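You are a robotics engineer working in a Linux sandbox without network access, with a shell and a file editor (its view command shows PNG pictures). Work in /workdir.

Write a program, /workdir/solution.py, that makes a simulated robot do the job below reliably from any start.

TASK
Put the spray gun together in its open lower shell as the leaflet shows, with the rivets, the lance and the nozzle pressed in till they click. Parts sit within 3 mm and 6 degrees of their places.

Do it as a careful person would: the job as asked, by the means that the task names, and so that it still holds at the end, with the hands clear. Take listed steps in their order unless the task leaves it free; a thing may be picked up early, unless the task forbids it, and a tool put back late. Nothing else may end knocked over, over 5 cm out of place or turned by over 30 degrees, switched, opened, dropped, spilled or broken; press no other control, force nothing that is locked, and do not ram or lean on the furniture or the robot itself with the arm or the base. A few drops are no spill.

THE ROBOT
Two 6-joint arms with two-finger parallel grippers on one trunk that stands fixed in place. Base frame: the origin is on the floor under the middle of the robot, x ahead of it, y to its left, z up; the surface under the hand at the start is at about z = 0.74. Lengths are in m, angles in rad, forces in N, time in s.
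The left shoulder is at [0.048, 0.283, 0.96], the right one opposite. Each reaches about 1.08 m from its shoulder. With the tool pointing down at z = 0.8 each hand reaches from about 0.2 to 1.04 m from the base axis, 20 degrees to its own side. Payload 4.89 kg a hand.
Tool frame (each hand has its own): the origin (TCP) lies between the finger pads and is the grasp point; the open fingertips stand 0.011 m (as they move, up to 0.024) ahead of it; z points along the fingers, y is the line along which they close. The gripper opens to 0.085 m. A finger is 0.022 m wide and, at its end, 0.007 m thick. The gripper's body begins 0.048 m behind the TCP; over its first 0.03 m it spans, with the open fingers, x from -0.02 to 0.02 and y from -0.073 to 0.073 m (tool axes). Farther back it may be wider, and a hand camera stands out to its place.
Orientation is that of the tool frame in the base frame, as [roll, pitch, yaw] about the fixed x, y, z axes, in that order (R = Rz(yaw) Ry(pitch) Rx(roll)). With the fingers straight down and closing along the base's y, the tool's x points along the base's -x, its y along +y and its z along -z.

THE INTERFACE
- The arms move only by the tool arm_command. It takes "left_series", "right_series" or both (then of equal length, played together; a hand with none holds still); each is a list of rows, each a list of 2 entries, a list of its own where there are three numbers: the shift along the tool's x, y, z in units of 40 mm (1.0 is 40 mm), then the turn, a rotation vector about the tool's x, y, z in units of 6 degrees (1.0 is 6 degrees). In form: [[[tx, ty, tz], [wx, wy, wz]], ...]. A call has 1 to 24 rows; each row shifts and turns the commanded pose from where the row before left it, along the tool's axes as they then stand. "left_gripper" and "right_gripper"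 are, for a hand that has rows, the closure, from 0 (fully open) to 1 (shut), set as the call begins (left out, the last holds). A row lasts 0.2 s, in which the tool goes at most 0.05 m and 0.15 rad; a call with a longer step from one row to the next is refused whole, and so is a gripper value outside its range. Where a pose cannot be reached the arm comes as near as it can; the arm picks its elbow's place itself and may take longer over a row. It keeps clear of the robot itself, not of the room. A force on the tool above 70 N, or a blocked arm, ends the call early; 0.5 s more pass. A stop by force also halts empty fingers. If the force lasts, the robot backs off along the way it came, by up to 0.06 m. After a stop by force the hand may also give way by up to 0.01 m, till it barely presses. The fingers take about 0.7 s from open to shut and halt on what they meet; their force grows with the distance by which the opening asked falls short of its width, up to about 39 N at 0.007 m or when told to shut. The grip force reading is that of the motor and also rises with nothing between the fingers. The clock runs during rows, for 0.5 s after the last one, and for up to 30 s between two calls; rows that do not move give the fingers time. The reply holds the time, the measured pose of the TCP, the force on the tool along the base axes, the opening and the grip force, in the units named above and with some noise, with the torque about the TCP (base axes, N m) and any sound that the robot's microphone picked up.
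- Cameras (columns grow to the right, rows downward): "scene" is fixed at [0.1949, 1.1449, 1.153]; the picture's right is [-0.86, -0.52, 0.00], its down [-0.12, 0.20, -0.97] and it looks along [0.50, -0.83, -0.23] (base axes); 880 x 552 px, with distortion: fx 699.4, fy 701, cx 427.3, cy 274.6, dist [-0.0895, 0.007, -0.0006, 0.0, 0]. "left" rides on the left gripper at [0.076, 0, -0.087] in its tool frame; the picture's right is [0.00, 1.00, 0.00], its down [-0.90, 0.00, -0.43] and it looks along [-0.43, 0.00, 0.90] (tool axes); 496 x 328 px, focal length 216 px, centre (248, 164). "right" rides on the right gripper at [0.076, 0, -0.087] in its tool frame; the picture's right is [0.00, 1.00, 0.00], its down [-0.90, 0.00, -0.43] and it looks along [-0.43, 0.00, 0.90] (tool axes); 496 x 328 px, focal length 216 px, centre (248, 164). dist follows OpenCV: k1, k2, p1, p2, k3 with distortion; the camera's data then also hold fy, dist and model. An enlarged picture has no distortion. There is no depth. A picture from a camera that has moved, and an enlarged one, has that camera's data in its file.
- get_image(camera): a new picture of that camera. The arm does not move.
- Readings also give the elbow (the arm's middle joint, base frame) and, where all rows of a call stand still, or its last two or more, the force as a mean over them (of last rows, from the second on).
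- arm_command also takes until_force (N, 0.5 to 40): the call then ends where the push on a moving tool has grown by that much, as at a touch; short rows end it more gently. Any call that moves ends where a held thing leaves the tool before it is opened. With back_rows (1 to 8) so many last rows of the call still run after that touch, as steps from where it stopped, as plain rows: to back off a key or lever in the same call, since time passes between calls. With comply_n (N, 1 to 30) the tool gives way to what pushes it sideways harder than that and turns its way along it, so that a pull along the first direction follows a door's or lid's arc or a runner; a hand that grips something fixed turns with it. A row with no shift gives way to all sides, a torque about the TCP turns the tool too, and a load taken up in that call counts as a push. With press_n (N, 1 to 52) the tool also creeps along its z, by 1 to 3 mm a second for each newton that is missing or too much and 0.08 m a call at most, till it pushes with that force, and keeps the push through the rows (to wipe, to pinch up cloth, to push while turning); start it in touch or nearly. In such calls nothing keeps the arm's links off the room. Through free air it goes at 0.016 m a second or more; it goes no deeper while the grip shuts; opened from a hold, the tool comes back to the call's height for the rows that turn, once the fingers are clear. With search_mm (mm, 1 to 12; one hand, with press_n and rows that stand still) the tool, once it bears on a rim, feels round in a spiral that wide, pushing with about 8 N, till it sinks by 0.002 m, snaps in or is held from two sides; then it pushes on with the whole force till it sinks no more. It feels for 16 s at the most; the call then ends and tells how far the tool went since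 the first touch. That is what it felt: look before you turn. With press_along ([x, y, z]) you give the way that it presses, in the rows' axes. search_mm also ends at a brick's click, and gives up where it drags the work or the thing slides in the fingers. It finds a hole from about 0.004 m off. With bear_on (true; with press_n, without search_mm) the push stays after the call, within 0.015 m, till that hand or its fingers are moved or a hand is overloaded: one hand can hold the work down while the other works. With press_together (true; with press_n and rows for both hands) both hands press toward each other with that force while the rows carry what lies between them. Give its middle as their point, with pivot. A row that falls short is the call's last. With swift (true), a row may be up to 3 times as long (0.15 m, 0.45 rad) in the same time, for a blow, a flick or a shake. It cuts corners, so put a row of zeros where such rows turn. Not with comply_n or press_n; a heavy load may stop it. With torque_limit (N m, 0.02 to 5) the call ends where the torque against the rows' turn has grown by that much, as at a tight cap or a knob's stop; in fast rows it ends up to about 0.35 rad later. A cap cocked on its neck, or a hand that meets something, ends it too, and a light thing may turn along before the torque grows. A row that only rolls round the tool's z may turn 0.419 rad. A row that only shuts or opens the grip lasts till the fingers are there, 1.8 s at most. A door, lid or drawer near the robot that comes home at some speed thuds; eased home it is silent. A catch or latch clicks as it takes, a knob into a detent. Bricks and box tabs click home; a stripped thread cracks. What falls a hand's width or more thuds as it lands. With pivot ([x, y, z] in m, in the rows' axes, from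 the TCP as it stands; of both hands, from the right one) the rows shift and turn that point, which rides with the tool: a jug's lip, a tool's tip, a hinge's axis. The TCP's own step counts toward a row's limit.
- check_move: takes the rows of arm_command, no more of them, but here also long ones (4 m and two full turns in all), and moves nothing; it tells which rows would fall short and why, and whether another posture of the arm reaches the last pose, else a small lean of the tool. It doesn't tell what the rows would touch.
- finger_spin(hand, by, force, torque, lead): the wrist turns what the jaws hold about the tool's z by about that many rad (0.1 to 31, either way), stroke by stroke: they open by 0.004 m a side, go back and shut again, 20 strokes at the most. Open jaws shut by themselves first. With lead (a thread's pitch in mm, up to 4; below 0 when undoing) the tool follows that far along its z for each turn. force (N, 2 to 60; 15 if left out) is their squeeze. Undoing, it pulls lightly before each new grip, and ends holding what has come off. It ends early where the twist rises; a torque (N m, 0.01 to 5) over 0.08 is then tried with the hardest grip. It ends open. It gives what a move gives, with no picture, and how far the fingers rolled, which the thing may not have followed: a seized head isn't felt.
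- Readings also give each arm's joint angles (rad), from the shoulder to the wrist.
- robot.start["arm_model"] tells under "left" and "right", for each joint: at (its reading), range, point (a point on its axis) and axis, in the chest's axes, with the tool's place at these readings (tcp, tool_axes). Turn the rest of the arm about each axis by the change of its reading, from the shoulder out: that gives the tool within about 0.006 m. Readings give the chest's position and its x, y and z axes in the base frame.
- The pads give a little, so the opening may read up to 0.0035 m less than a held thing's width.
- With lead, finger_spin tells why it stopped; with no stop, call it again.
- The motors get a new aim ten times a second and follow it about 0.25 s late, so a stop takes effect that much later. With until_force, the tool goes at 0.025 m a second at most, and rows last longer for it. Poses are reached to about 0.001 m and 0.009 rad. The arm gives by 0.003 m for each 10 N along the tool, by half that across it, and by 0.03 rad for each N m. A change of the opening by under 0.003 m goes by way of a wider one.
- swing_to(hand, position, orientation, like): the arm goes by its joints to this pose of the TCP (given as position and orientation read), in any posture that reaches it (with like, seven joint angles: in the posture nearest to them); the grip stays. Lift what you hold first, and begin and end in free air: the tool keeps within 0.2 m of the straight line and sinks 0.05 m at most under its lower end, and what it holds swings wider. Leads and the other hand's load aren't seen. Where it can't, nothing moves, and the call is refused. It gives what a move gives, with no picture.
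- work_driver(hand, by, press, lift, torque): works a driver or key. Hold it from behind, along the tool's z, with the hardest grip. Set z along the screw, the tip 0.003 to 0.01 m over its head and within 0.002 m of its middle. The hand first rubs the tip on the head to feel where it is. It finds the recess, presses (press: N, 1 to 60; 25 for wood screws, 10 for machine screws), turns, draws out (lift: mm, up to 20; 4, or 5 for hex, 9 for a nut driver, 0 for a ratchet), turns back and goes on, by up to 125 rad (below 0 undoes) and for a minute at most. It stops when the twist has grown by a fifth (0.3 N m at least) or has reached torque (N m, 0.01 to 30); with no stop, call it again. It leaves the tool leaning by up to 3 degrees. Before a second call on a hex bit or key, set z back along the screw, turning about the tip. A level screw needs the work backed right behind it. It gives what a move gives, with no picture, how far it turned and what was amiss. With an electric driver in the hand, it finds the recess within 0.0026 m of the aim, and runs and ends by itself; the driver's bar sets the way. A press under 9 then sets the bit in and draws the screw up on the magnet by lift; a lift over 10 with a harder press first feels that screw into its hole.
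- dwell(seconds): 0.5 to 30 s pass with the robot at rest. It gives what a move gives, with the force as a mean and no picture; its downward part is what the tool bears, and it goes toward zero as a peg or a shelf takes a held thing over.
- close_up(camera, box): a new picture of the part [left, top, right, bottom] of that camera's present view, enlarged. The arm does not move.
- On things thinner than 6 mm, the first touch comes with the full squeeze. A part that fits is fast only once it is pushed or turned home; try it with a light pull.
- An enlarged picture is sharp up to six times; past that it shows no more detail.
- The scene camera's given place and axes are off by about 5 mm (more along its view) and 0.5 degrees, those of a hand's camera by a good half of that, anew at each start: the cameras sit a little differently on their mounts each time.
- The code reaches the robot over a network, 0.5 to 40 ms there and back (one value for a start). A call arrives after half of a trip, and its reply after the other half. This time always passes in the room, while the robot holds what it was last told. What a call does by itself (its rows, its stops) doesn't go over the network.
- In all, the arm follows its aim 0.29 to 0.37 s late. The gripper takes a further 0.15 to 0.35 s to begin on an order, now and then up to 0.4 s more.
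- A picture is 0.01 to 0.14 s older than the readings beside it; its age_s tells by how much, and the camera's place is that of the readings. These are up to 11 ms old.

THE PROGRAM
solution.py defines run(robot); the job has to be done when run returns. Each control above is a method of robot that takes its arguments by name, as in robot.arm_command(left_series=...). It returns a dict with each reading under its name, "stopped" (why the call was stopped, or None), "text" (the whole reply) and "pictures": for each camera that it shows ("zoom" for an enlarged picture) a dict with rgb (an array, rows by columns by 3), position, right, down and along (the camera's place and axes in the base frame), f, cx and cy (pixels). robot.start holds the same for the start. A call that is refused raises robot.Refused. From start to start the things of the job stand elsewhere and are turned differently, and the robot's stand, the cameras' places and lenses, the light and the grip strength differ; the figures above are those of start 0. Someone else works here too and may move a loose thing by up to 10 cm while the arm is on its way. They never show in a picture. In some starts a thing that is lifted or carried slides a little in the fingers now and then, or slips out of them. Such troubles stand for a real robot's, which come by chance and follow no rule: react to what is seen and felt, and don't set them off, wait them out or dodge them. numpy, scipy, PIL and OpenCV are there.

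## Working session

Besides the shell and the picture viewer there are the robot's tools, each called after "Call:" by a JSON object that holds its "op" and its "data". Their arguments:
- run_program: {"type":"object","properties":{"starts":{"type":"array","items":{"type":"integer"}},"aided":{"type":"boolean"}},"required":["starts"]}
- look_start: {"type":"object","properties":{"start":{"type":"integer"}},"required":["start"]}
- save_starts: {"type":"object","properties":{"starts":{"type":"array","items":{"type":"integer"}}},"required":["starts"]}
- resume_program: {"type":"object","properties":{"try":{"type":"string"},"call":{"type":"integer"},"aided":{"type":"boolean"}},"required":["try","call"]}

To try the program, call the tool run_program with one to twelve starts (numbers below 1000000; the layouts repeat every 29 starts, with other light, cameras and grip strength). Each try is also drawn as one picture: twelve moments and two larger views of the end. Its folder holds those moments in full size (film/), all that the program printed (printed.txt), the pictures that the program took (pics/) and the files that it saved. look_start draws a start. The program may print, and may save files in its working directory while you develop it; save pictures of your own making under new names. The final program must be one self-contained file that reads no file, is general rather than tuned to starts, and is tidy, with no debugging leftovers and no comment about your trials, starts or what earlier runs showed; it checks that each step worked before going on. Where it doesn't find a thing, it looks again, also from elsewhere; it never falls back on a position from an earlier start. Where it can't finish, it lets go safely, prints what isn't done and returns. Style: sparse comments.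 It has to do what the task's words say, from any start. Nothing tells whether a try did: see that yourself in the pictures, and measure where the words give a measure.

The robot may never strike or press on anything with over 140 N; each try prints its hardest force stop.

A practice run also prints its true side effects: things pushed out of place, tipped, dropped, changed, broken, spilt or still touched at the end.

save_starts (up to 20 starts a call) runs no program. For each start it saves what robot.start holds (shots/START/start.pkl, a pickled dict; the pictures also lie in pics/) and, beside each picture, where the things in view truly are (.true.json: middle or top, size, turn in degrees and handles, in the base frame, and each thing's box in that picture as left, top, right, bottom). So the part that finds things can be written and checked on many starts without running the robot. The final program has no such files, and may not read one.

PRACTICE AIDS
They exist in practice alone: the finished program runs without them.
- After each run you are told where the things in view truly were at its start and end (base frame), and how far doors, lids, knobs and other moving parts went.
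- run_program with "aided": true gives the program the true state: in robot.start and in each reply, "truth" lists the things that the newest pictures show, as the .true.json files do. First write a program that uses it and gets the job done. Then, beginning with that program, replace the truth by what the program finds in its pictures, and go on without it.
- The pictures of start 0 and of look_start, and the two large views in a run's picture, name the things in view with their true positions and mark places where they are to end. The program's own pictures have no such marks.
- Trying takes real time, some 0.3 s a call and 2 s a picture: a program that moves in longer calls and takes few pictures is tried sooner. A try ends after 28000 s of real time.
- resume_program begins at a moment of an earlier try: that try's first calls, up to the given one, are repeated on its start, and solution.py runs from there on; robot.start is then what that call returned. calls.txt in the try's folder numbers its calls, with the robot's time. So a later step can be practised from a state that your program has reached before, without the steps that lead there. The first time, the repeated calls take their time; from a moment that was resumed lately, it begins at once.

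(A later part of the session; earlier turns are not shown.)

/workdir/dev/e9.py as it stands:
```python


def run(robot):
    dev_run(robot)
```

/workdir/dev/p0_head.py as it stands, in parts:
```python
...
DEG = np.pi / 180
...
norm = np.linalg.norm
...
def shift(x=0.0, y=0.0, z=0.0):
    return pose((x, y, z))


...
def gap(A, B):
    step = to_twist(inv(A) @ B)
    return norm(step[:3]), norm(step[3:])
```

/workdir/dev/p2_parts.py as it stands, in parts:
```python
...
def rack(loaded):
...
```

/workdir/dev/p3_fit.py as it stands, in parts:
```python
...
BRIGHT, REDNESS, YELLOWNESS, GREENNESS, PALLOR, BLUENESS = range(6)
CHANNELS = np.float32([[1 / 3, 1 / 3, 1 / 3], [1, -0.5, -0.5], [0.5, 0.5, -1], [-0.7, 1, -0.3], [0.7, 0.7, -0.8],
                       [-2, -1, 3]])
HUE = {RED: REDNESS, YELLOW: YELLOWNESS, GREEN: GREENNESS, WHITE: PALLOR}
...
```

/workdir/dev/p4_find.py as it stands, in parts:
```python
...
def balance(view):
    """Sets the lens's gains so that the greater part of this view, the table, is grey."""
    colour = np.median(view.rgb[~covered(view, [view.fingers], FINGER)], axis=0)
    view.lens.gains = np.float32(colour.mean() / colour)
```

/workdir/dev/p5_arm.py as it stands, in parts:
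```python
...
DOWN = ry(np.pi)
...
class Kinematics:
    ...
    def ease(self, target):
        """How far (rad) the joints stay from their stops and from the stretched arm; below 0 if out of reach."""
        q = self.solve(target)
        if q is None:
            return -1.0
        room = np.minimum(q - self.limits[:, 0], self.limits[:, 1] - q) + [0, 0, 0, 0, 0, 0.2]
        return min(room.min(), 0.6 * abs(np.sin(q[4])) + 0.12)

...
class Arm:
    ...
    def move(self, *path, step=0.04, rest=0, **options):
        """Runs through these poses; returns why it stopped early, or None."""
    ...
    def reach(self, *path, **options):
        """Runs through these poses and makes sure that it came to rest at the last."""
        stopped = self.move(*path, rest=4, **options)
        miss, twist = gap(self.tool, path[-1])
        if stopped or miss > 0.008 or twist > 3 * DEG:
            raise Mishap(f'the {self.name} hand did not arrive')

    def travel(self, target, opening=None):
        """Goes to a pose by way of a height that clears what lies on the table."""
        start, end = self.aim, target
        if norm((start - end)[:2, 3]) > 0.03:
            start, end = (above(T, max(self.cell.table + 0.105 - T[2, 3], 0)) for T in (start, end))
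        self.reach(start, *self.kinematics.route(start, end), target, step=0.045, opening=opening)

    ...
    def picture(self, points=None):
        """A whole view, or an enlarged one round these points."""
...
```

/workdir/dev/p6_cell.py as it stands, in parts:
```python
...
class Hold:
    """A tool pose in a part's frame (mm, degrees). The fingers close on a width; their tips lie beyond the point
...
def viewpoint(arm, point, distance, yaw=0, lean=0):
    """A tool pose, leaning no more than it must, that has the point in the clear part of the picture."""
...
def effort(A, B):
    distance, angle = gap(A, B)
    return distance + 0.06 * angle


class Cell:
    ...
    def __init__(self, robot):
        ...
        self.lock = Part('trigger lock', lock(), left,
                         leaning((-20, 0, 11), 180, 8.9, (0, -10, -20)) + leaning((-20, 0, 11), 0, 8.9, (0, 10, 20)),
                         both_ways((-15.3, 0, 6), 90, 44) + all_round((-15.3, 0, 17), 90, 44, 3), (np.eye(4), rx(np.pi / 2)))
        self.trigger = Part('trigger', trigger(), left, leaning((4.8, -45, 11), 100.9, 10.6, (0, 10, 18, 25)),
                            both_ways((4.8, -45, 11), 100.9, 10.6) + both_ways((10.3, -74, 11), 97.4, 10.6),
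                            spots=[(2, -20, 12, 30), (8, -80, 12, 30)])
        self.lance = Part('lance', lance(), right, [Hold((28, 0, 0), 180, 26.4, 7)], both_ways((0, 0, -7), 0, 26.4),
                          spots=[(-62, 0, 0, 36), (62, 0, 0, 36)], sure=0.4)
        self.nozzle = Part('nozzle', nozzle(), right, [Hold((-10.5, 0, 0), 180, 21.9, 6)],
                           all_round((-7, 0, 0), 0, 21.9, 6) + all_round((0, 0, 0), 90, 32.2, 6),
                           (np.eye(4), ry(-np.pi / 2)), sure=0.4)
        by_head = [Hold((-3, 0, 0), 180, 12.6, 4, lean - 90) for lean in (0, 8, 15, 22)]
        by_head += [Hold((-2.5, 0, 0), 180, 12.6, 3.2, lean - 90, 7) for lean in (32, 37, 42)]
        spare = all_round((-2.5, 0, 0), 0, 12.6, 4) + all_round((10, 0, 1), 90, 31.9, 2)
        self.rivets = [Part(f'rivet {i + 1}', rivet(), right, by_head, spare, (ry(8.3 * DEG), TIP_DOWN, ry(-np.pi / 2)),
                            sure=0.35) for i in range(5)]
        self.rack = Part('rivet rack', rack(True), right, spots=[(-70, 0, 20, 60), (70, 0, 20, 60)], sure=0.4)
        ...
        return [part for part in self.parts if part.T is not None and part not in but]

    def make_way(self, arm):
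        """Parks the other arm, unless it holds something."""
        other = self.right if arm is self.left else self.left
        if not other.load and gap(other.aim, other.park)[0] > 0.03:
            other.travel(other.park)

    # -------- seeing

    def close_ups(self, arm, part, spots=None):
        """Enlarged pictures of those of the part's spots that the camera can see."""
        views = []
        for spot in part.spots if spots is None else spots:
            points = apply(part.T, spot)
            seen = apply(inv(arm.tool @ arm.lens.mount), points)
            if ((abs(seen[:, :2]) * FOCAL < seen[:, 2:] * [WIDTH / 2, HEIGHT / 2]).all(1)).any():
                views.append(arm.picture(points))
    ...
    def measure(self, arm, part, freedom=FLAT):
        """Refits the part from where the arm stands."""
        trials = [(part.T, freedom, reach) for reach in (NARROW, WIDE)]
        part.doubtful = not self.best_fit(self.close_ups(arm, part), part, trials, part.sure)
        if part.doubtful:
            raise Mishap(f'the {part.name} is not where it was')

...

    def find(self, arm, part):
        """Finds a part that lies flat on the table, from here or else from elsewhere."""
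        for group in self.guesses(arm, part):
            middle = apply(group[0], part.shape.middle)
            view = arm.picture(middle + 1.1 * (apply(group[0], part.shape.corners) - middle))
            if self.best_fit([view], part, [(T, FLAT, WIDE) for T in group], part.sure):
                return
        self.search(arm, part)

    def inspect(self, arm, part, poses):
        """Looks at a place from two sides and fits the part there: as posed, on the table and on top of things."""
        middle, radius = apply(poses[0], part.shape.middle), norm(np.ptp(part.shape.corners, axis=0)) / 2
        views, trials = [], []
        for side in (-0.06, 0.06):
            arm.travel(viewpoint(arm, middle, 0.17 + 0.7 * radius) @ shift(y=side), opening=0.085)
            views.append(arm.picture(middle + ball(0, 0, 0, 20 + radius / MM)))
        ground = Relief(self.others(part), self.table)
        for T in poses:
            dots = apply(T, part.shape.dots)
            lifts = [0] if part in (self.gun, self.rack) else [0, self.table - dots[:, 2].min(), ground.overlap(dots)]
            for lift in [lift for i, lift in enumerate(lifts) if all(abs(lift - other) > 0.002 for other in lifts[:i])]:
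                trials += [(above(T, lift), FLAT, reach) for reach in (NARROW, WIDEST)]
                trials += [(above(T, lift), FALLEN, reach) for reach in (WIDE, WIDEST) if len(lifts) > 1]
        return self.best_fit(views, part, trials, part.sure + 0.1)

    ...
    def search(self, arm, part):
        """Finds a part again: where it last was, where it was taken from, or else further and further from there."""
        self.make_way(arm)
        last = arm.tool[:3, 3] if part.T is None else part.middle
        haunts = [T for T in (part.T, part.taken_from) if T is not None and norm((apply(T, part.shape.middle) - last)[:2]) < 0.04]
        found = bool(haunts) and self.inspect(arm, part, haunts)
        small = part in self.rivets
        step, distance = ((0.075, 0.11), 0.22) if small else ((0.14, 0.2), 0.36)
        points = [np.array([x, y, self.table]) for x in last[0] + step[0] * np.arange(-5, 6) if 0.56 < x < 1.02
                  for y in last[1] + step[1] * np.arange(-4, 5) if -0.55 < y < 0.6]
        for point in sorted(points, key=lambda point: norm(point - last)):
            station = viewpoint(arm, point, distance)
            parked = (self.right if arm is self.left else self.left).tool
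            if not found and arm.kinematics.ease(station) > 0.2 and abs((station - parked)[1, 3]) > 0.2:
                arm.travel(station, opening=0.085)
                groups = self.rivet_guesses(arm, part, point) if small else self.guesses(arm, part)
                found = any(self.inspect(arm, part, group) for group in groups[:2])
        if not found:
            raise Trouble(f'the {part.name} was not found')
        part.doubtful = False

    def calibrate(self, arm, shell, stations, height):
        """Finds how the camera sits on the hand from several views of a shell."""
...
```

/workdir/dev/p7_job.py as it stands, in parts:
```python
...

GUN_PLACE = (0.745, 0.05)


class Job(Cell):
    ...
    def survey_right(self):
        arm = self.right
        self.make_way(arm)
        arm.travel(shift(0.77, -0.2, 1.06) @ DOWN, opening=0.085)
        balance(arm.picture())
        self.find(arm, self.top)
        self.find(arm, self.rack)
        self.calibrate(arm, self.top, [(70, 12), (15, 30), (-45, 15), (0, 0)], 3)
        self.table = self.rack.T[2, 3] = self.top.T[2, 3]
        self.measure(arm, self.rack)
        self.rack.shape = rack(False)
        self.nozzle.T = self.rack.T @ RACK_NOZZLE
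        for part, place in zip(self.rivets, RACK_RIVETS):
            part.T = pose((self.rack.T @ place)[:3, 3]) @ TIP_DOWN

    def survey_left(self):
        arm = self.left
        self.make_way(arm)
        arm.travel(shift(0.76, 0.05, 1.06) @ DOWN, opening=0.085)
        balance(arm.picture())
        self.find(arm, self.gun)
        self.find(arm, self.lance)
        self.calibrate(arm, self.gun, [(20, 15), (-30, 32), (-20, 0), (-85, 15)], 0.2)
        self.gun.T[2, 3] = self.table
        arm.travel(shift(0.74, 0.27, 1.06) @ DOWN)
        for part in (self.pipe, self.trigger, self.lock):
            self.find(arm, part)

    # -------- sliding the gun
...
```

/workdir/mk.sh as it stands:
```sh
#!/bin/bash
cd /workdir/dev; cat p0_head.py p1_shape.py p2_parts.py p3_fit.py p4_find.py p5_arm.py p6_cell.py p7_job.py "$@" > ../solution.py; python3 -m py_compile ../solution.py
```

```bash
cd /workdir/dev && python3 - <<'E'
import re
def sub(f,a,b,n=1):
    s=open(f).read(); assert s.count(a)>=1,(f,a); assert n==0 or s.count(a)==n,(f,a,s.count(a)); open(f,'w').write(s.replace(a,b))
sub('p3_fit.py','[-0.7, 1, -0.3], [0.7, 0.7, -0.8],\n                       [-2, -1, 3]])','[-1.4, 1.5, -0.7],\n                       [0.7, 0.7, -0.8], [-2, -1, 3]])')
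sub('p6_cell.py','Hold((-10.5, 0, 0), 180, 21.9, 6)','Hold((-12.8, 0, 0), 180, 21.9, 6)')
sub('p5_arm.py','''        stopped = self.move(*path, rest=4, **options)
        miss, twist = gap(self.tool, path[-1])
        if stopped or miss > 0.008 or twist > 3 * DEG:''','''        stopped = self.move(*path, rest=4, **options)
        if not stopped and gap(self.tool, path[-1])[0] > 0.006:
            stopped = self.move(rest=4)
        miss, twist = gap(self.tool, path[-1])
        if stopped or miss > 0.012 or twist > 4 * DEG:''')
sub('p6_cell.py','''    def find(self, arm, part):
        """Finds a part that lies flat on the table, from here or else from elsewhere."""
''','''    def find(self, arm, part, station, sure=None):
        """Finds a part that lies flat on the table, from this station or else from elsewhere."""
        arm.travel(shift(*station, self.table + 0.32) @ DOWN, opening=0.085)
''')
sub('p6_cell.py','for T in group], part.sure):','for T in group], sure or part.sure):')
sub('p6_cell.py','''        for side in (-0.06, 0.06):
            arm.travel(viewpoint(arm, middle, 0.17 + 0.7 * radius) @ shift(y=side), opening=0.085)
''','''        stations = [viewpoint(arm, middle, 0.17 + 0.7 * radius) @ shift(y=side) for side in (-0.06, 0.06)]
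        if not all(self.can_stand(arm, station) for station in stations):
            return False
        for station in stations:
            arm.travel(station, opening=0.085)
''')
sub('p6_cell.py','''            parked = (self.right if arm is self.left else self.left).tool
            if not found and arm.kinematics.ease(station) > 0.2 and abs((station - parked)[1, 3]) > 0.2:
''','''            if not found and self.can_stand(arm, station):
''')
sub('p6_cell.py','''    # -------- seeing
''','''    def can_stand(self, arm, tool):
        """Whether the arm reaches this pose, well clear of the other hand."""
        return arm.kinematics.ease(tool) > 0.15 and norm((tool - self.partner(arm).tool)[:2, 3]) > 0.19

    # -------- seeing
''')
sub('p6_cell.py','''    def make_way(self, arm):
        """Parks the other arm, unless it holds something."""
        other = self.right if arm is self.left else self.left
''','''    def partner(self, arm):
        return self.right if arm is self.left else self.left

    def make_way(self, arm):
        """Parks the other arm, unless it holds something."""
        other = self.partner(arm)
''')
sub('p7_job.py','''        arm = self.right
        self.make_way(arm)
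        arm.travel(shift(0.77, -0.2, 1.06) @ DOWN, opening=0.085)
        balance(arm.picture())
        self.find(arm, self.top)
        self.find(arm, self.rack)
        self.calibrate(arm, self.top, [(70, 12), (15, 30), (-45, 15), (0, 0)], 3)
        self.table = self.rack.T[2, 3] = self.top.T[2, 3]
        self.measure(arm, self.rack)
''','''        arm = self.right
        self.make_way(arm)
        self.find(arm, self.top, (0.77, -0.2), 0.35)
        self.calibrate(arm, self.top, [(70, 12), (15, 30), (-45, 15), (0, 0)], 3)
        self.table = self.top.T[2, 3]
        self.find(arm, self.rack, (0.8, -0.22))
        self.measure(arm, self.rack)
''')
sub('p7_job.py','''        arm.travel(shift(0.76, 0.05, 1.06) @ DOWN, opening=0.085)
        balance(arm.picture())
        self.find(arm, self.gun)
        self.find(arm, self.lance)
''','''        self.find(arm, self.gun, (0.76, 0.05), 0.35)
''')
sub('p7_job.py','''        arm.travel(shift(0.74, 0.27, 1.06) @ DOWN)
        for part in (self.pipe, self.trigger, self.lock):
            self.find(arm, part)
''','''        self.find(arm, self.lance, (0.74, 0.05))
        for part in (self.pipe, self.trigger, self.lock):
            self.find(arm, part, (0.74, 0.27))
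''')
E
grep -n "balance" *.py | grep -v "^e\|old\|p6_job"; grep -h "fit rivet rack" ../runs/026*/log.txt | cut -c1-150;  grep -h -A3 "calibrate right" ../runs/026*/log.txt | cut -c1-150
```

```text
p4_find.py:144:def balance(view):
   fit rivet rack [0.76] [928.04 -244.99 740.00 yaw -89.88 tilt 0.00 0.00] False
   fit rivet rack [0.79, 0.79] [929.33 -244.06 740.22 yaw -89.67 tilt 0.00 -0.00] [-0.93, 1.3, -0.0, -0.0, -0.0, 0.21]
   fit rivet rack [0.71] [931.21 -251.14 740.00 yaw -90.12 tilt 0.00 0.00] False
   fit rivet rack [0.42, 0.79] [929.84 -245.48 740.00 yaw -90.10 tilt 0.00 -0.00] [-5.65, -1.37, -0.0, -0.0, -0.0, 0.02]
   fit rivet rack [0.74, 0.47] [926.25 -245.78 740.00 yaw -90.24 tilt 0.00 0.00] False
   fit rivet rack [0.8, 0.79] [929.87 -245.67 740.24 yaw -90.28 tilt 0.00 -0.00] [-0.13, 3.62, -0.0, -0.0, -0.0, -0.04]
   fit rivet rack [0.59, 0.45] [924.28 -246.41 740.00 yaw -89.79 tilt -0.00 -0.00] False
   fit rivet rack [0.71, 0.71] [929.75 -245.22 740.12 yaw -90.11 tilt 0.00 0.00] [-1.17, 5.47, 0.0, 0.0, -0.0, -0.33]
   calibrate right [0.96 0.98 0.95 0.97] [788.05 -271.92 740.22 yaw -90.58 tilt -0.00 -0.00] [-0.44, 0.51, 3.12, -0.19, 0.14, -0.15]
   fit rivet rack [0.79, 0.79] [929.33 -244.06 740.22 yaw -89.67 tilt 0.00 -0.00] [-0.93, 1.3, -0.0, -0.0, -0.0, 0.21]
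   CHECKPOINT s0 21
#22 t22.9 r n10 {} p[579.9, -361.5, 978.1] F[-0.4, -0.2, 0.1] M[-0.04, 0.02, 0.02] w85.1 g0 
--
   calibrate right [0.95 0.98 0.95 0.96] [751.16 -248.96 740.00 yaw -77.62 tilt -0.00 -0.00] [4.79, -0.35, 3.29, 0.07, -0.08, 0.05]
   fit rivet rack [0.42, 0.79] [929.84 -245.48 740.00 yaw -90.10 tilt 0.00 -0.00] [-5.65, -1.37, -0.0, -0.0, -0.0, 0.02]
   CHECKPOINT s0 21
#22 t23.0 r n10 {} p[581.1, -360.7, 983.8] F[-0.1, -0.2, 0.5] M[-0.01, -0.03, -0.02] w85.2 g0 
--
   calibrate right [0.95 0.97 0.97 0.96] [759.65 -261.28 740.24 yaw -69.20 tilt -0.00 -0.00] [0.83, 1.23, 3.92, -0.3, -0.16, 0.1]
   fit rivet rack [0.8, 0.79] [929.87 -245.67 740.24 yaw -90.28 tilt 0.00 -0.00] [-0.13, 3.62, -0.0, -0.0, -0.0, -0.04]
   CHECKPOINT s0 21
#22 t23.6 r n10 {} p[580.6, -359.3, 980.7] F[0.4, 0.0, 0.4] M[0.0, -0.02, 0.01] w85.2 g0 
--
   calibrate right [0.89 0.94 0.95 0.97] [745.89 -269.13 740.12 yaw -98.81 tilt -0.00 -0.00] [1.44, 2.45, -4.42, -0.26, 0.13, 0.31]
   fit rivet rack [0.71, 0.71] [929.75 -245.22 740.12 yaw -90.11 tilt 0.00 0.00] [-1.17, 5.47, 0.0, 0.0, -0.0, -0.33]
   CHECKPOINT s0 21
#22 t23.3 r n10 {} p[579.8, -359.9, 980.9] F[0.5, 0.3, 0.2] M[0.0, 0.01, 0.0] w85.3 g0 
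```

```bash
cd /workdir/dev && cat > /tmp/sub.py <<'E'
def sub(f,a,b,n=1):
    f='/workdir/dev/'+f
    s=open(f).read(); assert s.count(a)>=1,(f,a); assert n==0 or s.count(a)==n,(f,a,s.count(a)); open(f,'w').write(s.replace(a,b))
E
python3 - <<'E'
exec(open('/tmp/sub.py').read())
sub('p6_cell.py','''    def find(self, arm, part, station, sure=None):
        """Finds a part that lies flat on the table, from this station or else from elsewhere."""
        arm.travel(shift(*station, self.table + 0.32) @ DOWN, opening=0.085)
''','''    def look_down(self, arm, place):
        station = shift(*place, self.table + 0.32) @ DOWN
        self.make_way(arm)
        if effort(arm.aim, station) > 0.01:
            arm.travel(station, opening=0.085)

    def find(self, arm, part, place, sure=None):
        """Finds a part that lies flat on the table, from over this place or else from elsewhere."""
        self.look_down(arm, place)
''')
sub('p7_job.py','''        self.make_way(arm)
        self.find(arm, self.top, (0.77, -0.2), 0.35)
''','''        self.look_down(arm, RIGHT_SIDE)
        balance(arm.picture())
        self.find(arm, self.top, RIGHT_SIDE, 0.35)
''')
sub('p7_job.py','self.find(arm, self.rack, (0.8, -0.22))','self.find(arm, self.rack, RIGHT_SIDE)')
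sub('p7_job.py','''        self.make_way(arm)
        self.find(arm, self.gun, (0.76, 0.05), 0.35)
''','''        self.look_down(arm, MIDDLE)
        balance(arm.picture())
        self.find(arm, self.gun, MIDDLE, 0.35)
''')
sub('p7_job.py','(0.74, 0.05))','MIDDLE)')
sub('p7_job.py','(0.74, 0.27))','LEFT_SIDE)')
sub('p7_job.py','GUN_PLACE = (0.745, 0.05)\n','LEFT_SIDE, MIDDLE, RIGHT_SIDE = (0.74, 0.27), (0.76, 0.05), (0.78, -0.21)\nGUN_PLACE = (0.745, 0.05)\n')
sub('p7_job.py','''        self.measure(arm, self.rack)
''','''        arm.travel(viewpoint(arm, self.rack.middle, 0.24))
        self.measure(arm, self.rack)
''')
E
cd .. && ./mk.sh x_dev.py e9.py && sed -n 12,48p dev/p7_job.py
```

```text
        gun = self.gun
        self.joints = {
            self.pipe: Joint(gun, at_mm(*PIPE_SEAT), 22, [ball(5, -10, 0, 35), ball(56, -164, 0, 25)],
                             [ball(40, 55, 16, 45), ball(80, -55, 16, 45)]),
            self.lock: Joint(gun, at_mm(*LOCK_PIN, 5.5), 27, None, [ball(75, -60, 16, 45)]),
            self.trigger: Joint(gun, at_mm(*TRIGGER_PIN, 5.5), 27, None, [ball(0, 50, 16, 50), ball(10, -60, 16, 55)]),
            self.top: Joint(gun, at_mm(0, 0, SHELL_HEIGHT), 17, None, [])}

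    def survey_right(self):
        arm = self.right
        self.look_down(arm, RIGHT_SIDE)
        balance(arm.picture())
        self.find(arm, self.top, RIGHT_SIDE, 0.35)
        self.calibrate(arm, self.top, [(70, 12), (15, 30), (-45, 15), (0, 0)], 3)
        self.table = self.top.T[2, 3]
        self.find(arm, self.rack, RIGHT_SIDE)
        arm.travel(viewpoint(arm, self.rack.middle, 0.24))
        self.measure(arm, self.rack)
        self.rack.shape = rack(False)
        self.nozzle.T = self.rack.T @ RACK_NOZZLE
        for part, place in zip(self.rivets, RACK_RIVETS):
            part.T = pose((self.rack.T @ place)[:3, 3]) @ TIP_DOWN

    def survey_left(self):
        arm = self.left
        self.look_down(arm, MIDDLE)
        balance(arm.picture())
        self.find(arm, self.gun, MIDDLE, 0.35)
        self.calibrate(arm, self.gun, [(20, 15), (-30, 32), (-20, 0), (-85, 15)], 0.2)
        self.gun.T[2, 3] = self.table
        self.find(arm, self.lance, MIDDLE)
        for part in (self.pipe, self.trigger, self.lock):
            self.find(arm, part, LEFT_SIDE)

    # -------- sliding the gun

    def sweep(self, start, goal):
```

Call:
{"op": "run_program", "data": {"starts": [1,2,3,4,6,7], "aided": true}}

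```text
start 1: the program ran to its end; ended at 683 s after 452 calls; force stops 0; side effects: none; picture: runs/027_start1/film.png
truly, at the start (base frame, m): lower gun shell middle [0.815, 0.02, 0.754], turned -102.0 degrees; gun valve pipe middle [0.769, 0.322, 0.751], turned 97.0 degrees; gun trigger middle [0.683, 0.18, 0.75], turned -99.0 degrees; trigger lock middle [0.791, 0.324, 0.75], turned -113.0 degrees; top gun shell middle [0.768, -0.231, 0.748], turned -89.0 degrees; push rivet middle [0.93, -0.137, 0.76], turned 180.0 degrees; push rivet middle [0.93, -0.173, 0.76], turned 180.0 degrees; push rivet middle [0.93, -0.209, 0.76], turned 180.0 degrees; push rivet middle [0.93, -0.245, 0.76], turned 180.0 degrees; push rivet middle [0.93, -0.281, 0.76], turned 180.0 degrees; short lance middle [0.665, 0.048, 0.751], turned 20.0 degrees; lance nozzle middle [0.93, -0.338, 0.773], turned -167.0 degrees; black lead middle [0.693, -0.436, 0.743]; black plug middle [0.78, -0.415, 0.746], turned -90.0 degrees; black plug middle [0.78, -0.457, 0.746], turned -90.0 degrees; red lead middle [0.697, -0.53, 0.743]
truly, at the end (base frame, m): lower gun shell middle [0.75, 0.047, 0.754], turned 89.0 degrees; gun valve pipe middle [0.773, 0.032, 0.756], turned -35.0 degrees; gun trigger middle [0.752, 0.056, 0.754], turned 89.0 degrees; trigger lock middle [0.815, 0.101, 0.755], turned 90.0 degrees; top gun shell middle [0.75, 0.047, 0.764], turned 89.0 degrees; push rivet middle [0.759, 0.102, 0.762], turned 179.0 degrees; push rivet middle [0.671, 0.069, 0.762], turned 178.0 degrees; push rivet middle [0.824, 0.007, 0.762], turned 180.0 degrees; push rivet middle [0.671, -0.043, 0.762], turned 179.0 degrees; push rivet middle [0.702, -0.022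, 0.762], turned 179.0 degrees; short lance middle [0.684, -0.17, 0.756], turned -36.0 degrees; lance nozzle middle [0.682, -0.267, 0.756], turned 146.0 degrees; black lead middle [0.693, -0.436, 0.743]; black plug middle [0.78, -0.415, 0.746], turned -90.0 degrees; red lead middle [0.697, -0.53, 0.743]; black plug middle [0.78, -0.457, 0.746], turned -90.0 degrees
done 665.8 444

start 2: the program ran to its end; ended at 688 s after 443 calls; force stops 0; side effects: none; picture: runs/027_start2/film.png
truly, at the start (base frame, m): lower gun shell middle [0.822, 0.034, 0.754], turned -93.0 degrees; gun valve pipe middle [0.754, 0.344, 0.751], turned 97.0 degrees; gun trigger middle [0.818, 0.19, 0.75], turned -80.0 degrees; trigger lock middle [0.677, 0.373, 0.75], turned -88.0 degrees; top gun shell middle [0.723, -0.236, 0.748], turned -95.0 degrees; push rivet middle [0.93, -0.137, 0.76], turned 180.0 degrees; push rivet middle [0.93, -0.173, 0.76], turned 180.0 degrees; push rivet middle [0.93, -0.209, 0.76], turned 180.0 degrees; push rivet middle [0.93, -0.245, 0.76], turned 180.0 degrees; push rivet middle [0.93, -0.281, 0.76], turned 180.0 degrees; short lance middle [0.67, 0.059, 0.751], turned 6.0 degrees; lance nozzle middle [0.93, -0.338, 0.773], turned -167.0 degrees; black lead middle [0.693, -0.436, 0.743]; black plug middle [0.78, -0.415, 0.746], turned -90.0 degrees; black plug middle [0.78, -0.457, 0.746], turned -90.0 degrees; red plug middle [0.784, -0.509, 0.746], turned -90.0 degrees
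truly, at the end (base frame, m): lower gun shell middle [0.745, 0.049, 0.754], turned 90.0 degrees; gun valve pipe middle [0.768, 0.035, 0.756], turned -34.0 degrees; gun trigger middle [0.747, 0.059, 0.754], turned 90.0 degrees; trigger lock middle [0.809, 0.105, 0.755], turned 90.0 degrees; top gun shell middle [0.745, 0.049, 0.764], turned 90.0 degrees; push rivet middle [0.753, 0.105, 0.762], turned -178.0 degrees; push rivet middle [0.666, 0.07, 0.762], turned 178.0 degrees; push rivet middle [0.82, 0.011, 0.762], turned 179.0 degrees; push rivet middle [0.668, -0.041, 0.762], turned 179.0 degrees; push rivet middle [0.698, -0.02, 0.762], turned 174.0 degrees; short lance middle [0.684, -0.168, 0.756], turned -156.0 degrees; lance nozzle middle [0.684, -0.265, 0.756], turned 134.0 degrees; black lead middle [0.693, -0.436, 0.743]; black plug middle [0.78, -0.415, 0.746], turned -90.0 degrees; red lead middle [0.697, -0.53, 0.743]; black plug middle [0.78, -0.457, 0.746], turned -90.0 degrees
done 670.8 435

start 3: the program ran to its end; ended at 757 s after 490 calls; force stops 0; side effects: none; picture: runs/027_start3/film.png
truly, at the start (base frame, m): lower gun shell middle [0.898, 0.009, 0.754], turned -92.0 degrees; gun valve pipe middle [0.818, 0.294, 0.751], turned 106.0 degrees; gun trigger middle [0.824, 0.259, 0.75], turned -54.0 degrees; trigger lock middle [0.636, 0.326, 0.75], turned -121.0 degrees; top gun shell middle [0.722, -0.269, 0.748], turned -86.0 degrees; push rivet middle [0.93, -0.137, 0.76], turned 180.0 degrees; push rivet middle [0.93, -0.173, 0.76], turned 180.0 degrees; push rivet middle [0.93, -0.209, 0.76], turned 180.0 degrees; push rivet middle [0.93, -0.245, 0.76], turned 180.0 degrees; push rivet middle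 [0.93, -0.281, 0.76], turned 180.0 degrees; short lance middle [0.667, 0.013, 0.751], turned -14.0 degrees; lance nozzle middle [0.93, -0.338, 0.773], turned -167.0 degrees; black lead middle [0.693, -0.436, 0.743]; black plug middle [0.78, -0.415, 0.746], turned -90.0 degrees; black plug middle [0.78, -0.457, 0.746], turned -90.0 degrees; red lead middle [0.697, -0.53, 0.743]
truly, at the end (base frame, m): lower gun shell middle [0.748, 0.05, 0.754], turned 90.0 degrees; gun valve pipe middle [0.771, 0.035, 0.756], turned -34.0 degrees; gun trigger middle [0.75, 0.059, 0.754], turned 90.0 degrees; trigger lock middle [0.811, 0.106, 0.755], turned 90.0 degrees; top gun shell middle [0.748, 0.05, 0.764], turned 90.0 degrees; push rivet middle [0.755, 0.106, 0.762], turned -179.0 degrees; push rivet middle [0.669, 0.07, 0.762], turned 180.0 degrees; push rivet middle [0.823, 0.011, 0.762], turned 179.0 degrees; push rivet middle [0.671, -0.041, 0.762], turned 178.0 degrees; push rivet middle [0.701, -0.02, 0.762], turned 180.0 degrees; short lance middle [0.687, -0.168, 0.756], turned -146.0 degrees; lance nozzle middle [0.688, -0.264, 0.755], turned 71.0 degrees; black lead middle [0.693, -0.436, 0.743]; black plug middle [0.78, -0.415, 0.746], turned -90.0 degrees; red lead middle [0.697, -0.53, 0.743]; black plug middle [0.78, -0.457, 0.746], turned -90.0 degrees
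the rivet 4 was not gripped; trying again
done 736.5 480

start 4: the program ran to its end; ended at 699 s after 485 calls; force stops 0; side effects: none; picture: runs/027_start4/film.png
truly, at the start (base frame, m): lower gun shell middle [0.821, 0.032, 0.754], turned -95.0 degrees; gun valve pipe middle [0.833, 0.352, 0.751], turned 120.0 degrees; gun trigger middle [0.743, 0.264, 0.75], turned -68.0 degrees; trigger lock middle [0.659, 0.293, 0.75], turned -99.0 degrees; top gun shell middle [0.771, -0.236, 0.748], turned -94.0 degrees; push rivet middle [0.93, -0.137, 0.76], turned 180.0 degrees; push rivet middle [0.93, -0.173, 0.76], turned 180.0 degrees; push rivet middle [0.93, -0.209, 0.76], turned 180.0 degrees; push rivet middle [0.93, -0.245, 0.76], turned 180.0 degrees; push rivet middle [0.93, -0.281, 0.76], turned 180.0 degrees; short lance middle [0.657, -0.012, 0.751], turned 29.0 degrees; lance nozzle middle [0.93, -0.338, 0.773], turned -167.0 degrees; black lead middle [0.693, -0.436, 0.743]; black plug middle [0.78, -0.415, 0.746], turned -90.0 degrees; black plug middle [0.78, -0.457, 0.746], turned -90.0 degrees; red lead middle [0.697, -0.53, 0.743]
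truly, at the end (base frame, m): lower gun shell middle [0.746, 0.05, 0.754], turned 90.0 degrees; gun valve pipe middle [0.769, 0.035, 0.756], turned -34.0 degrees; gun trigger middle [0.748, 0.059, 0.754], turned 90.0 degrees; trigger lock middle [0.81, 0.105, 0.755], turned 91.0 degrees; top gun shell middle [0.746, 0.05, 0.764], turned 90.0 degrees; push rivet middle [0.754, 0.106, 0.762], turned -179.0 degrees; push rivet middle [0.667, 0.071, 0.762], turned -179.0 degrees; push rivet middle [0.82, 0.011, 0.762], turned 173.0 degrees; push rivet middle [0.668, -0.04, 0.762], turned 178.0 degrees; push rivet middle [0.698, -0.02, 0.762], turned 175.0 degrees; short lance middle [0.682, -0.168, 0.756], turned -111.0 degrees; lance nozzle middle [0.682, -0.264, 0.756], turned 149.0 degrees; black lead middle [0.693, -0.436, 0.743]; black plug middle [0.78, -0.415, 0.746], turned -90.0 degrees; red lead middle [0.697, -0.53, 0.743]; black plug middle [0.78, -0.457, 0.746], turned -90.0 degrees
done 682.5 477

start 6: the program ran to its end; ended at 731 s after 483 calls; force stops 0; side effects: none; picture: runs/027_start6/film.png
truly, at the start (base frame, m): lower gun shell middle [0.885, 0.026, 0.754], turned -93.0 degrees; gun valve pipe middle [0.781, 0.289, 0.751], turned 96.0 degrees; gun trigger middle [0.801, 0.266, 0.75], turned -71.0 degrees; trigger lock middle [0.657, 0.344, 0.75], turned -131.0 degrees; top gun shell middle [0.782, -0.247, 0.748], turned -92.0 degrees; push rivet middle [0.93, -0.137, 0.76], turned 180.0 degrees; push rivet middle [0.93, -0.173, 0.76], turned 180.0 degrees; push rivet middle [0.93, -0.209, 0.76], turned 180.0 degrees; push rivet middle [0.93, -0.245, 0.76], turned 180.0 degrees; push rivet middle [0.93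, -0.281, 0.76], turned 180.0 degrees; short lance middle [0.662, -0.01, 0.751], turned 30.0 degrees; lance nozzle middle [0.93, -0.338, 0.773], turned -167.0 degrees; black lead middle [0.693, -0.436, 0.743]; black plug middle [0.78, -0.415, 0.746], turned -90.0 degrees; black plug middle [0.78, -0.457, 0.746], turned -90.0 degrees; red lead middle [0.697, -0.53, 0.743]
truly, at the end (base frame, m): lower gun shell middle [0.746, 0.047, 0.754], turned 90.0 degrees; gun valve pipe middle [0.769, 0.033, 0.756], turned -34.0 degrees; gun trigger middle [0.748, 0.057, 0.754], turned 91.0 degrees; trigger lock middle [0.81, 0.103, 0.755], turned 91.0 degrees; top gun shell middle [0.746, 0.047, 0.764], turned 90.0 degrees; push rivet middle [0.754, 0.103, 0.762], turned 175.0 degrees; push rivet middle [0.667, 0.067, 0.762], turned 180.0 degrees; push rivet middle [0.821, 0.009, 0.762], turned 180.0 degrees; push rivet middle [0.669, -0.044, 0.762], turned 179.0 degrees; push rivet middle [0.699, -0.022, 0.762], turned 180.0 degrees; short lance middle [0.685, -0.171, 0.756], turned -13.0 degrees; lance nozzle middle [0.686, -0.266, 0.755], turned 86.0 degrees; black lead middle [0.693, -0.436, 0.743]; black plug middle [0.78, -0.415, 0.746], turned -90.0 degrees; red lead middle [0.697, -0.53, 0.743]; black plug middle [0.78, -0.457, 0.746], turned -90.0 degrees
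the trigger was not gripped; trying again
done 713.9 475

start 7: the program ran to its end; ended at 847 s after 603 calls; force stops 0; side effects: none; picture: runs/027_start7/film.png
truly, at the start (base frame, m): lower gun shell middle [0.838, 0.026, 0.754], turned -85.0 degrees; gun valve pipe middle [0.786, 0.331, 0.751], turned 86.0 degrees; gun trigger middle [0.702, 0.197, 0.75], turned -60.0 degrees; trigger lock middle [0.704, 0.338, 0.75], turned -77.0 degrees; top gun shell middle [0.774, -0.234, 0.748], turned -82.0 degrees; push rivet middle [0.93, -0.137, 0.76], turned 180.0 degrees; push rivet middle [0.93, -0.173, 0.76], turned 180.0 degrees; push rivet middle [0.93, -0.209, 0.76], turned 180.0 degrees; push rivet middle [0.93, -0.245, 0.76], turned 180.0 degrees; push rivet middle [0.93, -0.281, 0.76], turned 180.0 degrees; short lance middle [0.685, 0.033, 0.751], turned 3.0 degrees; lance nozzle middle [0.93, -0.338, 0.773], turned -167.0 degrees; black lead middle [0.693, -0.436, 0.743]; black plug middle [0.78, -0.415, 0.746], turned -90.0 degrees; black plug middle [0.78, -0.457, 0.746], turned -90.0 degrees; red lead middle [0.697, -0.53, 0.743]
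truly, at the end (base frame, m): lower gun shell middle [0.749, 0.053, 0.754], turned 90.0 degrees; gun valve pipe middle [0.772, 0.038, 0.756], turned -34.0 degrees; gun trigger middle [0.751, 0.062, 0.754], turned 90.0 degrees; trigger lock middle [0.813, 0.108, 0.755], turned 90.0 degrees; top gun shell middle [0.749, 0.053, 0.764], turned 90.0 degrees; push rivet middle [0.757, 0.108, 0.762], turned -179.0 degrees; push rivet middle [0.67, 0.073, 0.762], turned -179.0 degrees; push rivet middle [0.824, 0.014, 0.762], turned 179.0 degrees; push rivet middle [0.672, -0.038, 0.762], turned 178.0 degrees; push rivet middle [0.702, -0.017, 0.762], turned 180.0 degrees; short lance middle [0.686, -0.165, 0.756], turned -169.0 degrees; lance nozzle middle [0.686, -0.261, 0.755], turned 81.0 degrees; black lead middle [0.693, -0.436, 0.743]; black plug middle [0.78, -0.415, 0.746], turned -90.0 degrees; red lead middle [0.697, -0.53, 0.743]; black plug middle [0.78, -0.457, 0.746], turned -90.0 degrees
the rivet 3 was not gripped; trying again
the rivet 3 was not gripped; trying again
done 829.8 595
```

```bash
cd /workdir; grep -h "INGUN" runs/027*/log.txt | cut -c1-300; for r in 3 7 6; do echo == $r; grep -n -B12 -A10 "MISHAP" runs/027_start$r/log.txt | cut -c1-220 | sed -e 's/M\[[^]]*\]//' ; done | head -130
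```

```text
   INGUN shell 0,0,14 0 | pipe -15,-23,16 -124 | trigger 9,-2,14 0 | lock 55,-64,15 0 | shell 0,0,24 0 | rivet 55,-8,22 90 | rivet 21,79,22 89 | rivet -39,-75,22 90 | rivet -91,77,22 90 | rivet -70,47,22 90 | lance -218,62,16 -125 | nozzle -315,63,16 57
   INGUN shell 0,0,14 0 | pipe -14,-23,16 -124 | trigger 10,-2,14 0 | lock 56,-64,15 0 | shell 0,0,24 0 | rivet 56,-8,22 91 | rivet 21,79,22 88 | rivet -38,-75,22 89 | rivet -90,77,22 89 | rivet -69,47,22 84 | lance -217,61,16 113 | nozzle -314,61,16 44 | leaflet -61,-350,133 -169
   INGUN shell 0,0,14 0 | pipe -15,-23,16 -124 | trigger 9,-2,14 0 | lock 56,-63,15 0 | shell 0,0,24 0 | rivet 56,-7,22 90 | rivet 20,79,22 90 | rivet -39,-75,22 89 | rivet -91,77,22 88 | rivet -70,47,22 90 | lance -218,61,16 123 | nozzle -314,60,15 -18
   INGUN shell 0,0,14 0 | pipe -15,-23,16 -124 | trigger 9,-2,14 0 | lock 55,-64,15 0 | shell 0,0,24 0 | rivet 56,-8,22 90 | rivet 21,79,22 90 | rivet -39,-74,22 83 | rivet -90,78,22 88 | rivet -70,48,22 85 | lance -218,64,16 158 | nozzle -314,64,16 58
   INGUN shell 0,0,14 0 | pipe -14,-23,16 -124 | trigger 10,-2,14 0 | lock 56,-64,15 0 | shell 0,0,24 0 | rivet 56,-8,22 85 | rivet 20,79,22 90 | rivet -38,-75,22 90 | rivet -91,77,22 89 | rivet -69,47,22 90 | lance -218,61,16 -103 | nozzle -313,60,15 -4
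   INGUN shell 0,0,14 0 | pipe -15,-23,16 -124 | trigger 9,-2,14 0 | lock 55,-64,15 0 | shell 0,0,24 0 | rivet 55,-8,22 90 | rivet 20,79,22 90 | rivet -39,-75,22 89 | rivet -91,77,22 88 | rivet -70,47,22 90 | lance -218,63,16 100 | nozzle -314,63,15 -9 | leaflet -93,-319,133 -179
== 3
291-   pressed 0.1 1
292-#318 t482.6 r n4 {} p[822.7, 13.3, 820.4] F[-0.4, -0.3, -0.8]  w0.0 g32 
293-#319 t484.3 r n5 {'right_gripper': 0.0} p[822.8, 13.0, 862.8] F[0.0, -0.3, 0.0]  w85.6 g0 
294-   CHECKPOINT s8 319
295-   choose rivet 4 [0. 0. 0. 0. 0. 0. 0.]
296-#320 t487.2 r n11 {'right_gripper': 0.0} p[932.0, -245.6, 877.2] F[-0.7, 0.2, -0.4]  w85.6 g0 
297-   fit rivet 4 [0.84, 0.84] [929.95 -245.59 770.20 yaw -7.12 tilt -57.30 0.00] [0.0, 0.53, -0.2, 0.05, 0.0, 0.0]
298-#322 t489.2 r n6 {'right_gripper': 0.66} p[930.5, -246.8, 819.7] F[0.2, 0.3, -0.7]  w28.4 g0 
299-#323 t490.7 r n4 {} p[931.1, -245.1, 823.7] F[0.1, -0.8, 0.9]  w28.4 g0 
300-#324 t492.2 r n4 {} p[929.6, -245.7, 823.7] F[0.3, -0.6, 0.4]  w28.4 g0 
301-#325 t494.7 r n9 {'until_force': 5} p[928.0, -245.8, 795.8] F[-0.8, 0.1, 0.1]  w28.4 g0 
302-#326 t495.8 r n2 {} p[931.3, -247.9, 854.2] F[-0.7, -0.4, 0.1]  w28.4 g0 
303:   MISHAP the rivet 4 was not gripped
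304-   CHECKPOINT m326 326
305-#327 t497.7 r n6 {'right_gripper': 0.0} p[959.0, -306.2, 862.8] F[0.0, 0.0, 0.5]  w85.3 g0 
306-#329 t499.8 r n7 {'right_gripper': 0.0} p[959.4, -184.9, 862.9] F[0.6, 0.3, 0.1]  w85.3 g0 
307-   fit rivet 4 [0.56, 0.66, 0.63, 0.63, 0.47, 0.41, 0.63, 0.63, 0.17, 0.06, 0.09, 0.63, 0.56, 0.66, 0.63, 0.63, 0.47, 0.41, 0.63, 0.63, 0.17, 0.06, 0.09, 0.63] [929.79 -245.63 770.20 yaw 165.53 tilt -57.30 -0.00] [0.
308-   choose rivet 4 [0. 0. 0. 0. 0. 0. 0.]
309-#331 t503.1 r n6 {'right_gripper': 0.0} p[930.3, -247.2, 881.0] F[0.7, 0.6, -0.1]  w85.3 g0 
310-   fit rivet 4 [0.79, 0.81] [929.82 -245.49 770.20 yaw -78.15 tilt -57.30 0.00] [0.0, -0.14, -0.02, 0.24, 0.0, 0.0]
311-#333 t505.1 r n6 {'right_gripper': 0.66} p[929.2, -247.5, 823.5] F[0.7, 0.0, 0.7]  w28.8 g0 
312-#334 t506.5 r n4 {} p[929.8, -245.7, 822.7] F[0.5, -0.3, 0.2]  w28.8 g0 
313-#335 t509.0 r n9 {'until_force': 5} p[930.0, -244.5, 792.9] F[0.9, 0.4, -0.4]  w28.8 g0 
== 7
324-   pressed 0.9 1
325-#357 t485.5 r n4 {} p[667.9, 71.9, 820.5] F[0.8, 0.1, 0.1]  w0.1 g22 
326-#358 t487.1 r n5 {'right_gripper': 0.0} p[667.4, 73.7, 862.0] F[-0.4, -0.5, -0.5]  w85.4 g0 
327-   CHECKPOINT s7 358
328-   choose rivet 3 [0. 0. 0. 0. 0. 0. 0.]
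329-#359 t490.4 r n13 {'right_gripper': 0.0} p[928.9, -207.8, 878.2] F[-0.2, -0.2, 0.8]  w85.4 g0 
330-   fit rivet 3 [0.88, 0.88] [929.74 -209.17 769.41 yaw 96.19 tilt -57.30 -0.00] [0.0, -0.01, -0.36, -0.24, -0.0, -0.0]
331-#361 t492.3 r n6 {'right_gripper': 0.66} p[928.2, -208.3, 826.4] F[-0.8, 0.6, -0.2]  w28.4 g0 
332-#362 t493.8 r n4 {} p[929.2, -210.3, 822.4] F[0.4, 0.2, -0.8]  w28.4 g0 
333-#363 t495.2 r n4 {} p[928.4, -209.6, 821.2] F[0.8, -0.4, -0.5]  w28.4 g0 
334-#364 t497.6 r n9 {'until_force': 5} p[929.5, -210.0, 789.5] F[-1.4, -1.0, -0.4]  w28.4 g0 
335-#365 t498.6 r n2 {} p[926.9, -212.0, 852.6] F[0.1, 0.5, 1.0]  w28.4 g0 
336:   MISHAP the rivet 3 was not gripped
337-   CHECKPOINT m365 365
338-#366 t500.5 r n6 {'right_gripper': 0.0} p[957.3, -270.1, 855.8] F[-0.4, 0.9, -0.3]  w84.9 g0 
339-#368 t502.5 r n7 {'right_gripper': 0.0} p[958.9, -149.5, 861.6] F[0.1, -0.4, 0.1]  w84.9 g0 
340-   fit rivet 3 [0.53, 0.51, 0.53, 0.53, 0.37, 0.29, 0.52, 0.5, 0.14, 0.12, 0.1, 0.55, 0.53, 0.51, 0.53, 0.53, 0.37, 0.29, 0.52, 0.5, 0.14, 0.12, 0.1, 0.55] [929.37 -209.73 769.93 yaw -64.04 tilt -57.30 0.18] [-0.52, 
341-   choose rivet 3 [0. 0. 0. 0. 0. 0. 0.]
342-#370 t506.0 r n6 {'right_gripper': 0.0} p[926.2, -210.2, 880.2] F[0.3, -0.1, -0.4]  w84.9 g0 
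343-   fit rivet 3 [0.83, 0.83] [929.65 -209.06 769.93 yaw -63.85 tilt -57.30 0.18] [-0.0, -0.67, -0.28, -0.19, 0.0, -0.0]
344-#372 t507.9 r n6 {'right_gripper': 0.66} p[928.8, -208.6, 823.5] F[-0.1, -0.1, 0.2]  w28.1 g0 
345-#373 t510.4 r n9 {'until_force': 5} p[927.4, -210.7, 794.8] F[-0.1, 0.3, -0.1]  w28.1 g0 
346-#374 t511.4 r n2 {} p[927.8, -210.1, 852.0] F[1.2, -0.3, 0.2]  w28.1 g0 
347:   MISHAP the rivet 3 was not gripped
348-   CHECKPOINT m374 374
349-#375 t513.2 r n6 {'right_gripper': 0.0} p[959.9, -267.6, 860.4] F[-0.1, -0.9, 0.4]  w84.7 g0 
350-#377 t515.3 r n7 {'right_gripper': 0.0} p[961.0, -149.8, 860.3] F[-0.3, -0.1, -0.8]  w84.7 g0 
351-   fit rivet 3 [0.49, 0.53, 0.46, 0.46, 0.38, 0.38, 0.48, 0.48, 0.07, 0.09, 0.23, 0.44, 0.49, 0.53, 0.46, 0.46, 0.38, 0.38, 0.48, 0.48, 0.07, 0.09, 0.23, 0.44] [929.72 -209.46 769.93 yaw -64.11 tilt -57.30 0.18] [0.0
352-   choose rivet 3 [0. 0. 0. 0. 0. 0. 0.]
353-#379 t518.6 r n6 {'right_gripper': 0.0} p[928.6, -212.0, 876.5] F[0.5, -0.1, -0.4]  w84.7 g0 
354-   fit rivet 3 [0.79, 0.79] [929.54 -209.20 769.93 yaw -63.90 tilt -57.30 0.18] [-0.0, -0.26, 0.18, -0.21, 0.0, -0.0]
355-#381 t520.5 r n6 {'right_gripper': 0.66} p[927.4, -212.1, 822.7] F[-0.2, 0.1, 0.4]  w28.3 g0 
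356-#382 t522.0 r n4 {} p[929.0, -208.0, 823.0] F[-0.7, -0.6, 0.6]  w28.3 g0 
357-#383 t524.4 r n9 {'until_force': 5} p[928.5, -209.2, 793.7] F[-0.3, 0.8, 0.3]  w28.3 g0 
== 6
91-#108 t150.9 l n7 {'left_gripper': 0.0} p[815.2, -29.5, 852.9] F[0.1, 0.2, 0.0]  w85.3 g0 
92-   seated trigger lock [0.86 0.85] [0.36, -0.04, 0.0, 0.0, -0.0, -0.0]
93-   CHECKPOINT s3 110
94-   choose trigger [0.34 0.   0.   0.  ]
95-#111 t154.5 l n13 {'left_gripper': 0.0} p[788.0, 258.1, 862.1] F[-0.7, 0.5, 0.3]  w85.3 g0 
96-   fit trigger [0.95, 0.96] [846.73 286.52 739.74 yaw -72.02 tilt 0.00 0.00] [-0.31, -0.19, 0.0, 0.0, -0.0, -0.05]
97-#114 t156.6 l n6 {'left_gripper': 0.69} p[796.6, 263.0, 808.1] F[0.1, 1.1, 0.5]  w26.4 g0 
98-#115 t158.0 l n4 {} p[797.0, 263.9, 806.1] F[0.2, -0.5, 0.0]  w26.4 g0 
99-#116 t160.4 l n9 {'until_force': 5} p[801.2, 266.2, 776.4] F[0.4, -0.4, 0.9]  w26.4 g0 
100-#117 t163.0 l n7 {'left_gripper': 1.0} p[801.2, 266.2, 776.4] F[1.0, 0.0, -0.1]  w0.0 g15 
101-#118 t165.7 l n7 {'left_gripper': 0.69} p[801.2, 266.2, 776.4] F[-0.3, -0.1, 0.1]  w26.9 g0 
102-#119 t166.7 l n2 {} p[790.9, 261.5, 837.8] F[0.4, 0.3, 0.6]  w26.9 g0 
103:   MISHAP the trigger was not gripped
104-   CHECKPOINT m119 119
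105-#120 t168.1 l n4 {} p[792.1, 260.1, 877.2] F[0.9, -0.1, 0.1]  w26.9 g0 
106-#121 t170.4 l n8 {'left_gripper': 0.0} p[846.9, 206.3, 869.4] F[0.2, -0.5, -0.3]  w85.2 g0 
107-#123 t172.4 l n7 {'left_gripper': 0.0} p[847.4, 325.1, 869.1] F[-0.6, -0.3, -0.7]  w85.2 g0 
108-   fit trigger [0.0, 0.0, -0.05, -0.05, 0.0, 0.0, -0.05, -0.05] [846.70 286.54 739.74 yaw -72.01 tilt 0.00 0.00] [-0.02, -0.03, -0.0, 0.0, -0.0, 0.01]
109-#125 t175.3 l n8 {'left_gripper': 0.0} p[823.8, 266.6, 1007.4] F[0.4, 0.0, 0.0]  w85.2 g0 
110-   guesses trigger [(0.82, '[940.98 274.43 739.74 yaw -66.58 tilt 0.00 0.00]'), (0.79, '[860.11 225.75 739.74 yaw 115.89 tilt 0.00 0.00]'), (0.63, '[962.98 286.43 739.74 yaw -66.58 tilt 0.00 0.00]')]
111-#127 t178.1 l n9 {'left_gripper': 0.0} p[932.9, 190.0, 872.7] F[0.6, 0.6, 0.2]  w85.2 g0 
112-#129 t180.2 l n7 {'left_gripper': 0.0} p[932.7, 308.9, 874.0] F[-0.2, 0.0, -0.1]  w85.2 g0 
113-   fit trigger [0.86, 0.86, 0.81, 0.81, 0.52, 0.52, 0.42, 0.48] [940.34 275.58 739.74 yaw -65.43 tilt 0.00 -0.00] [39.3, 85.66, 0.0, -0.0, 0.0, 6.6]
```

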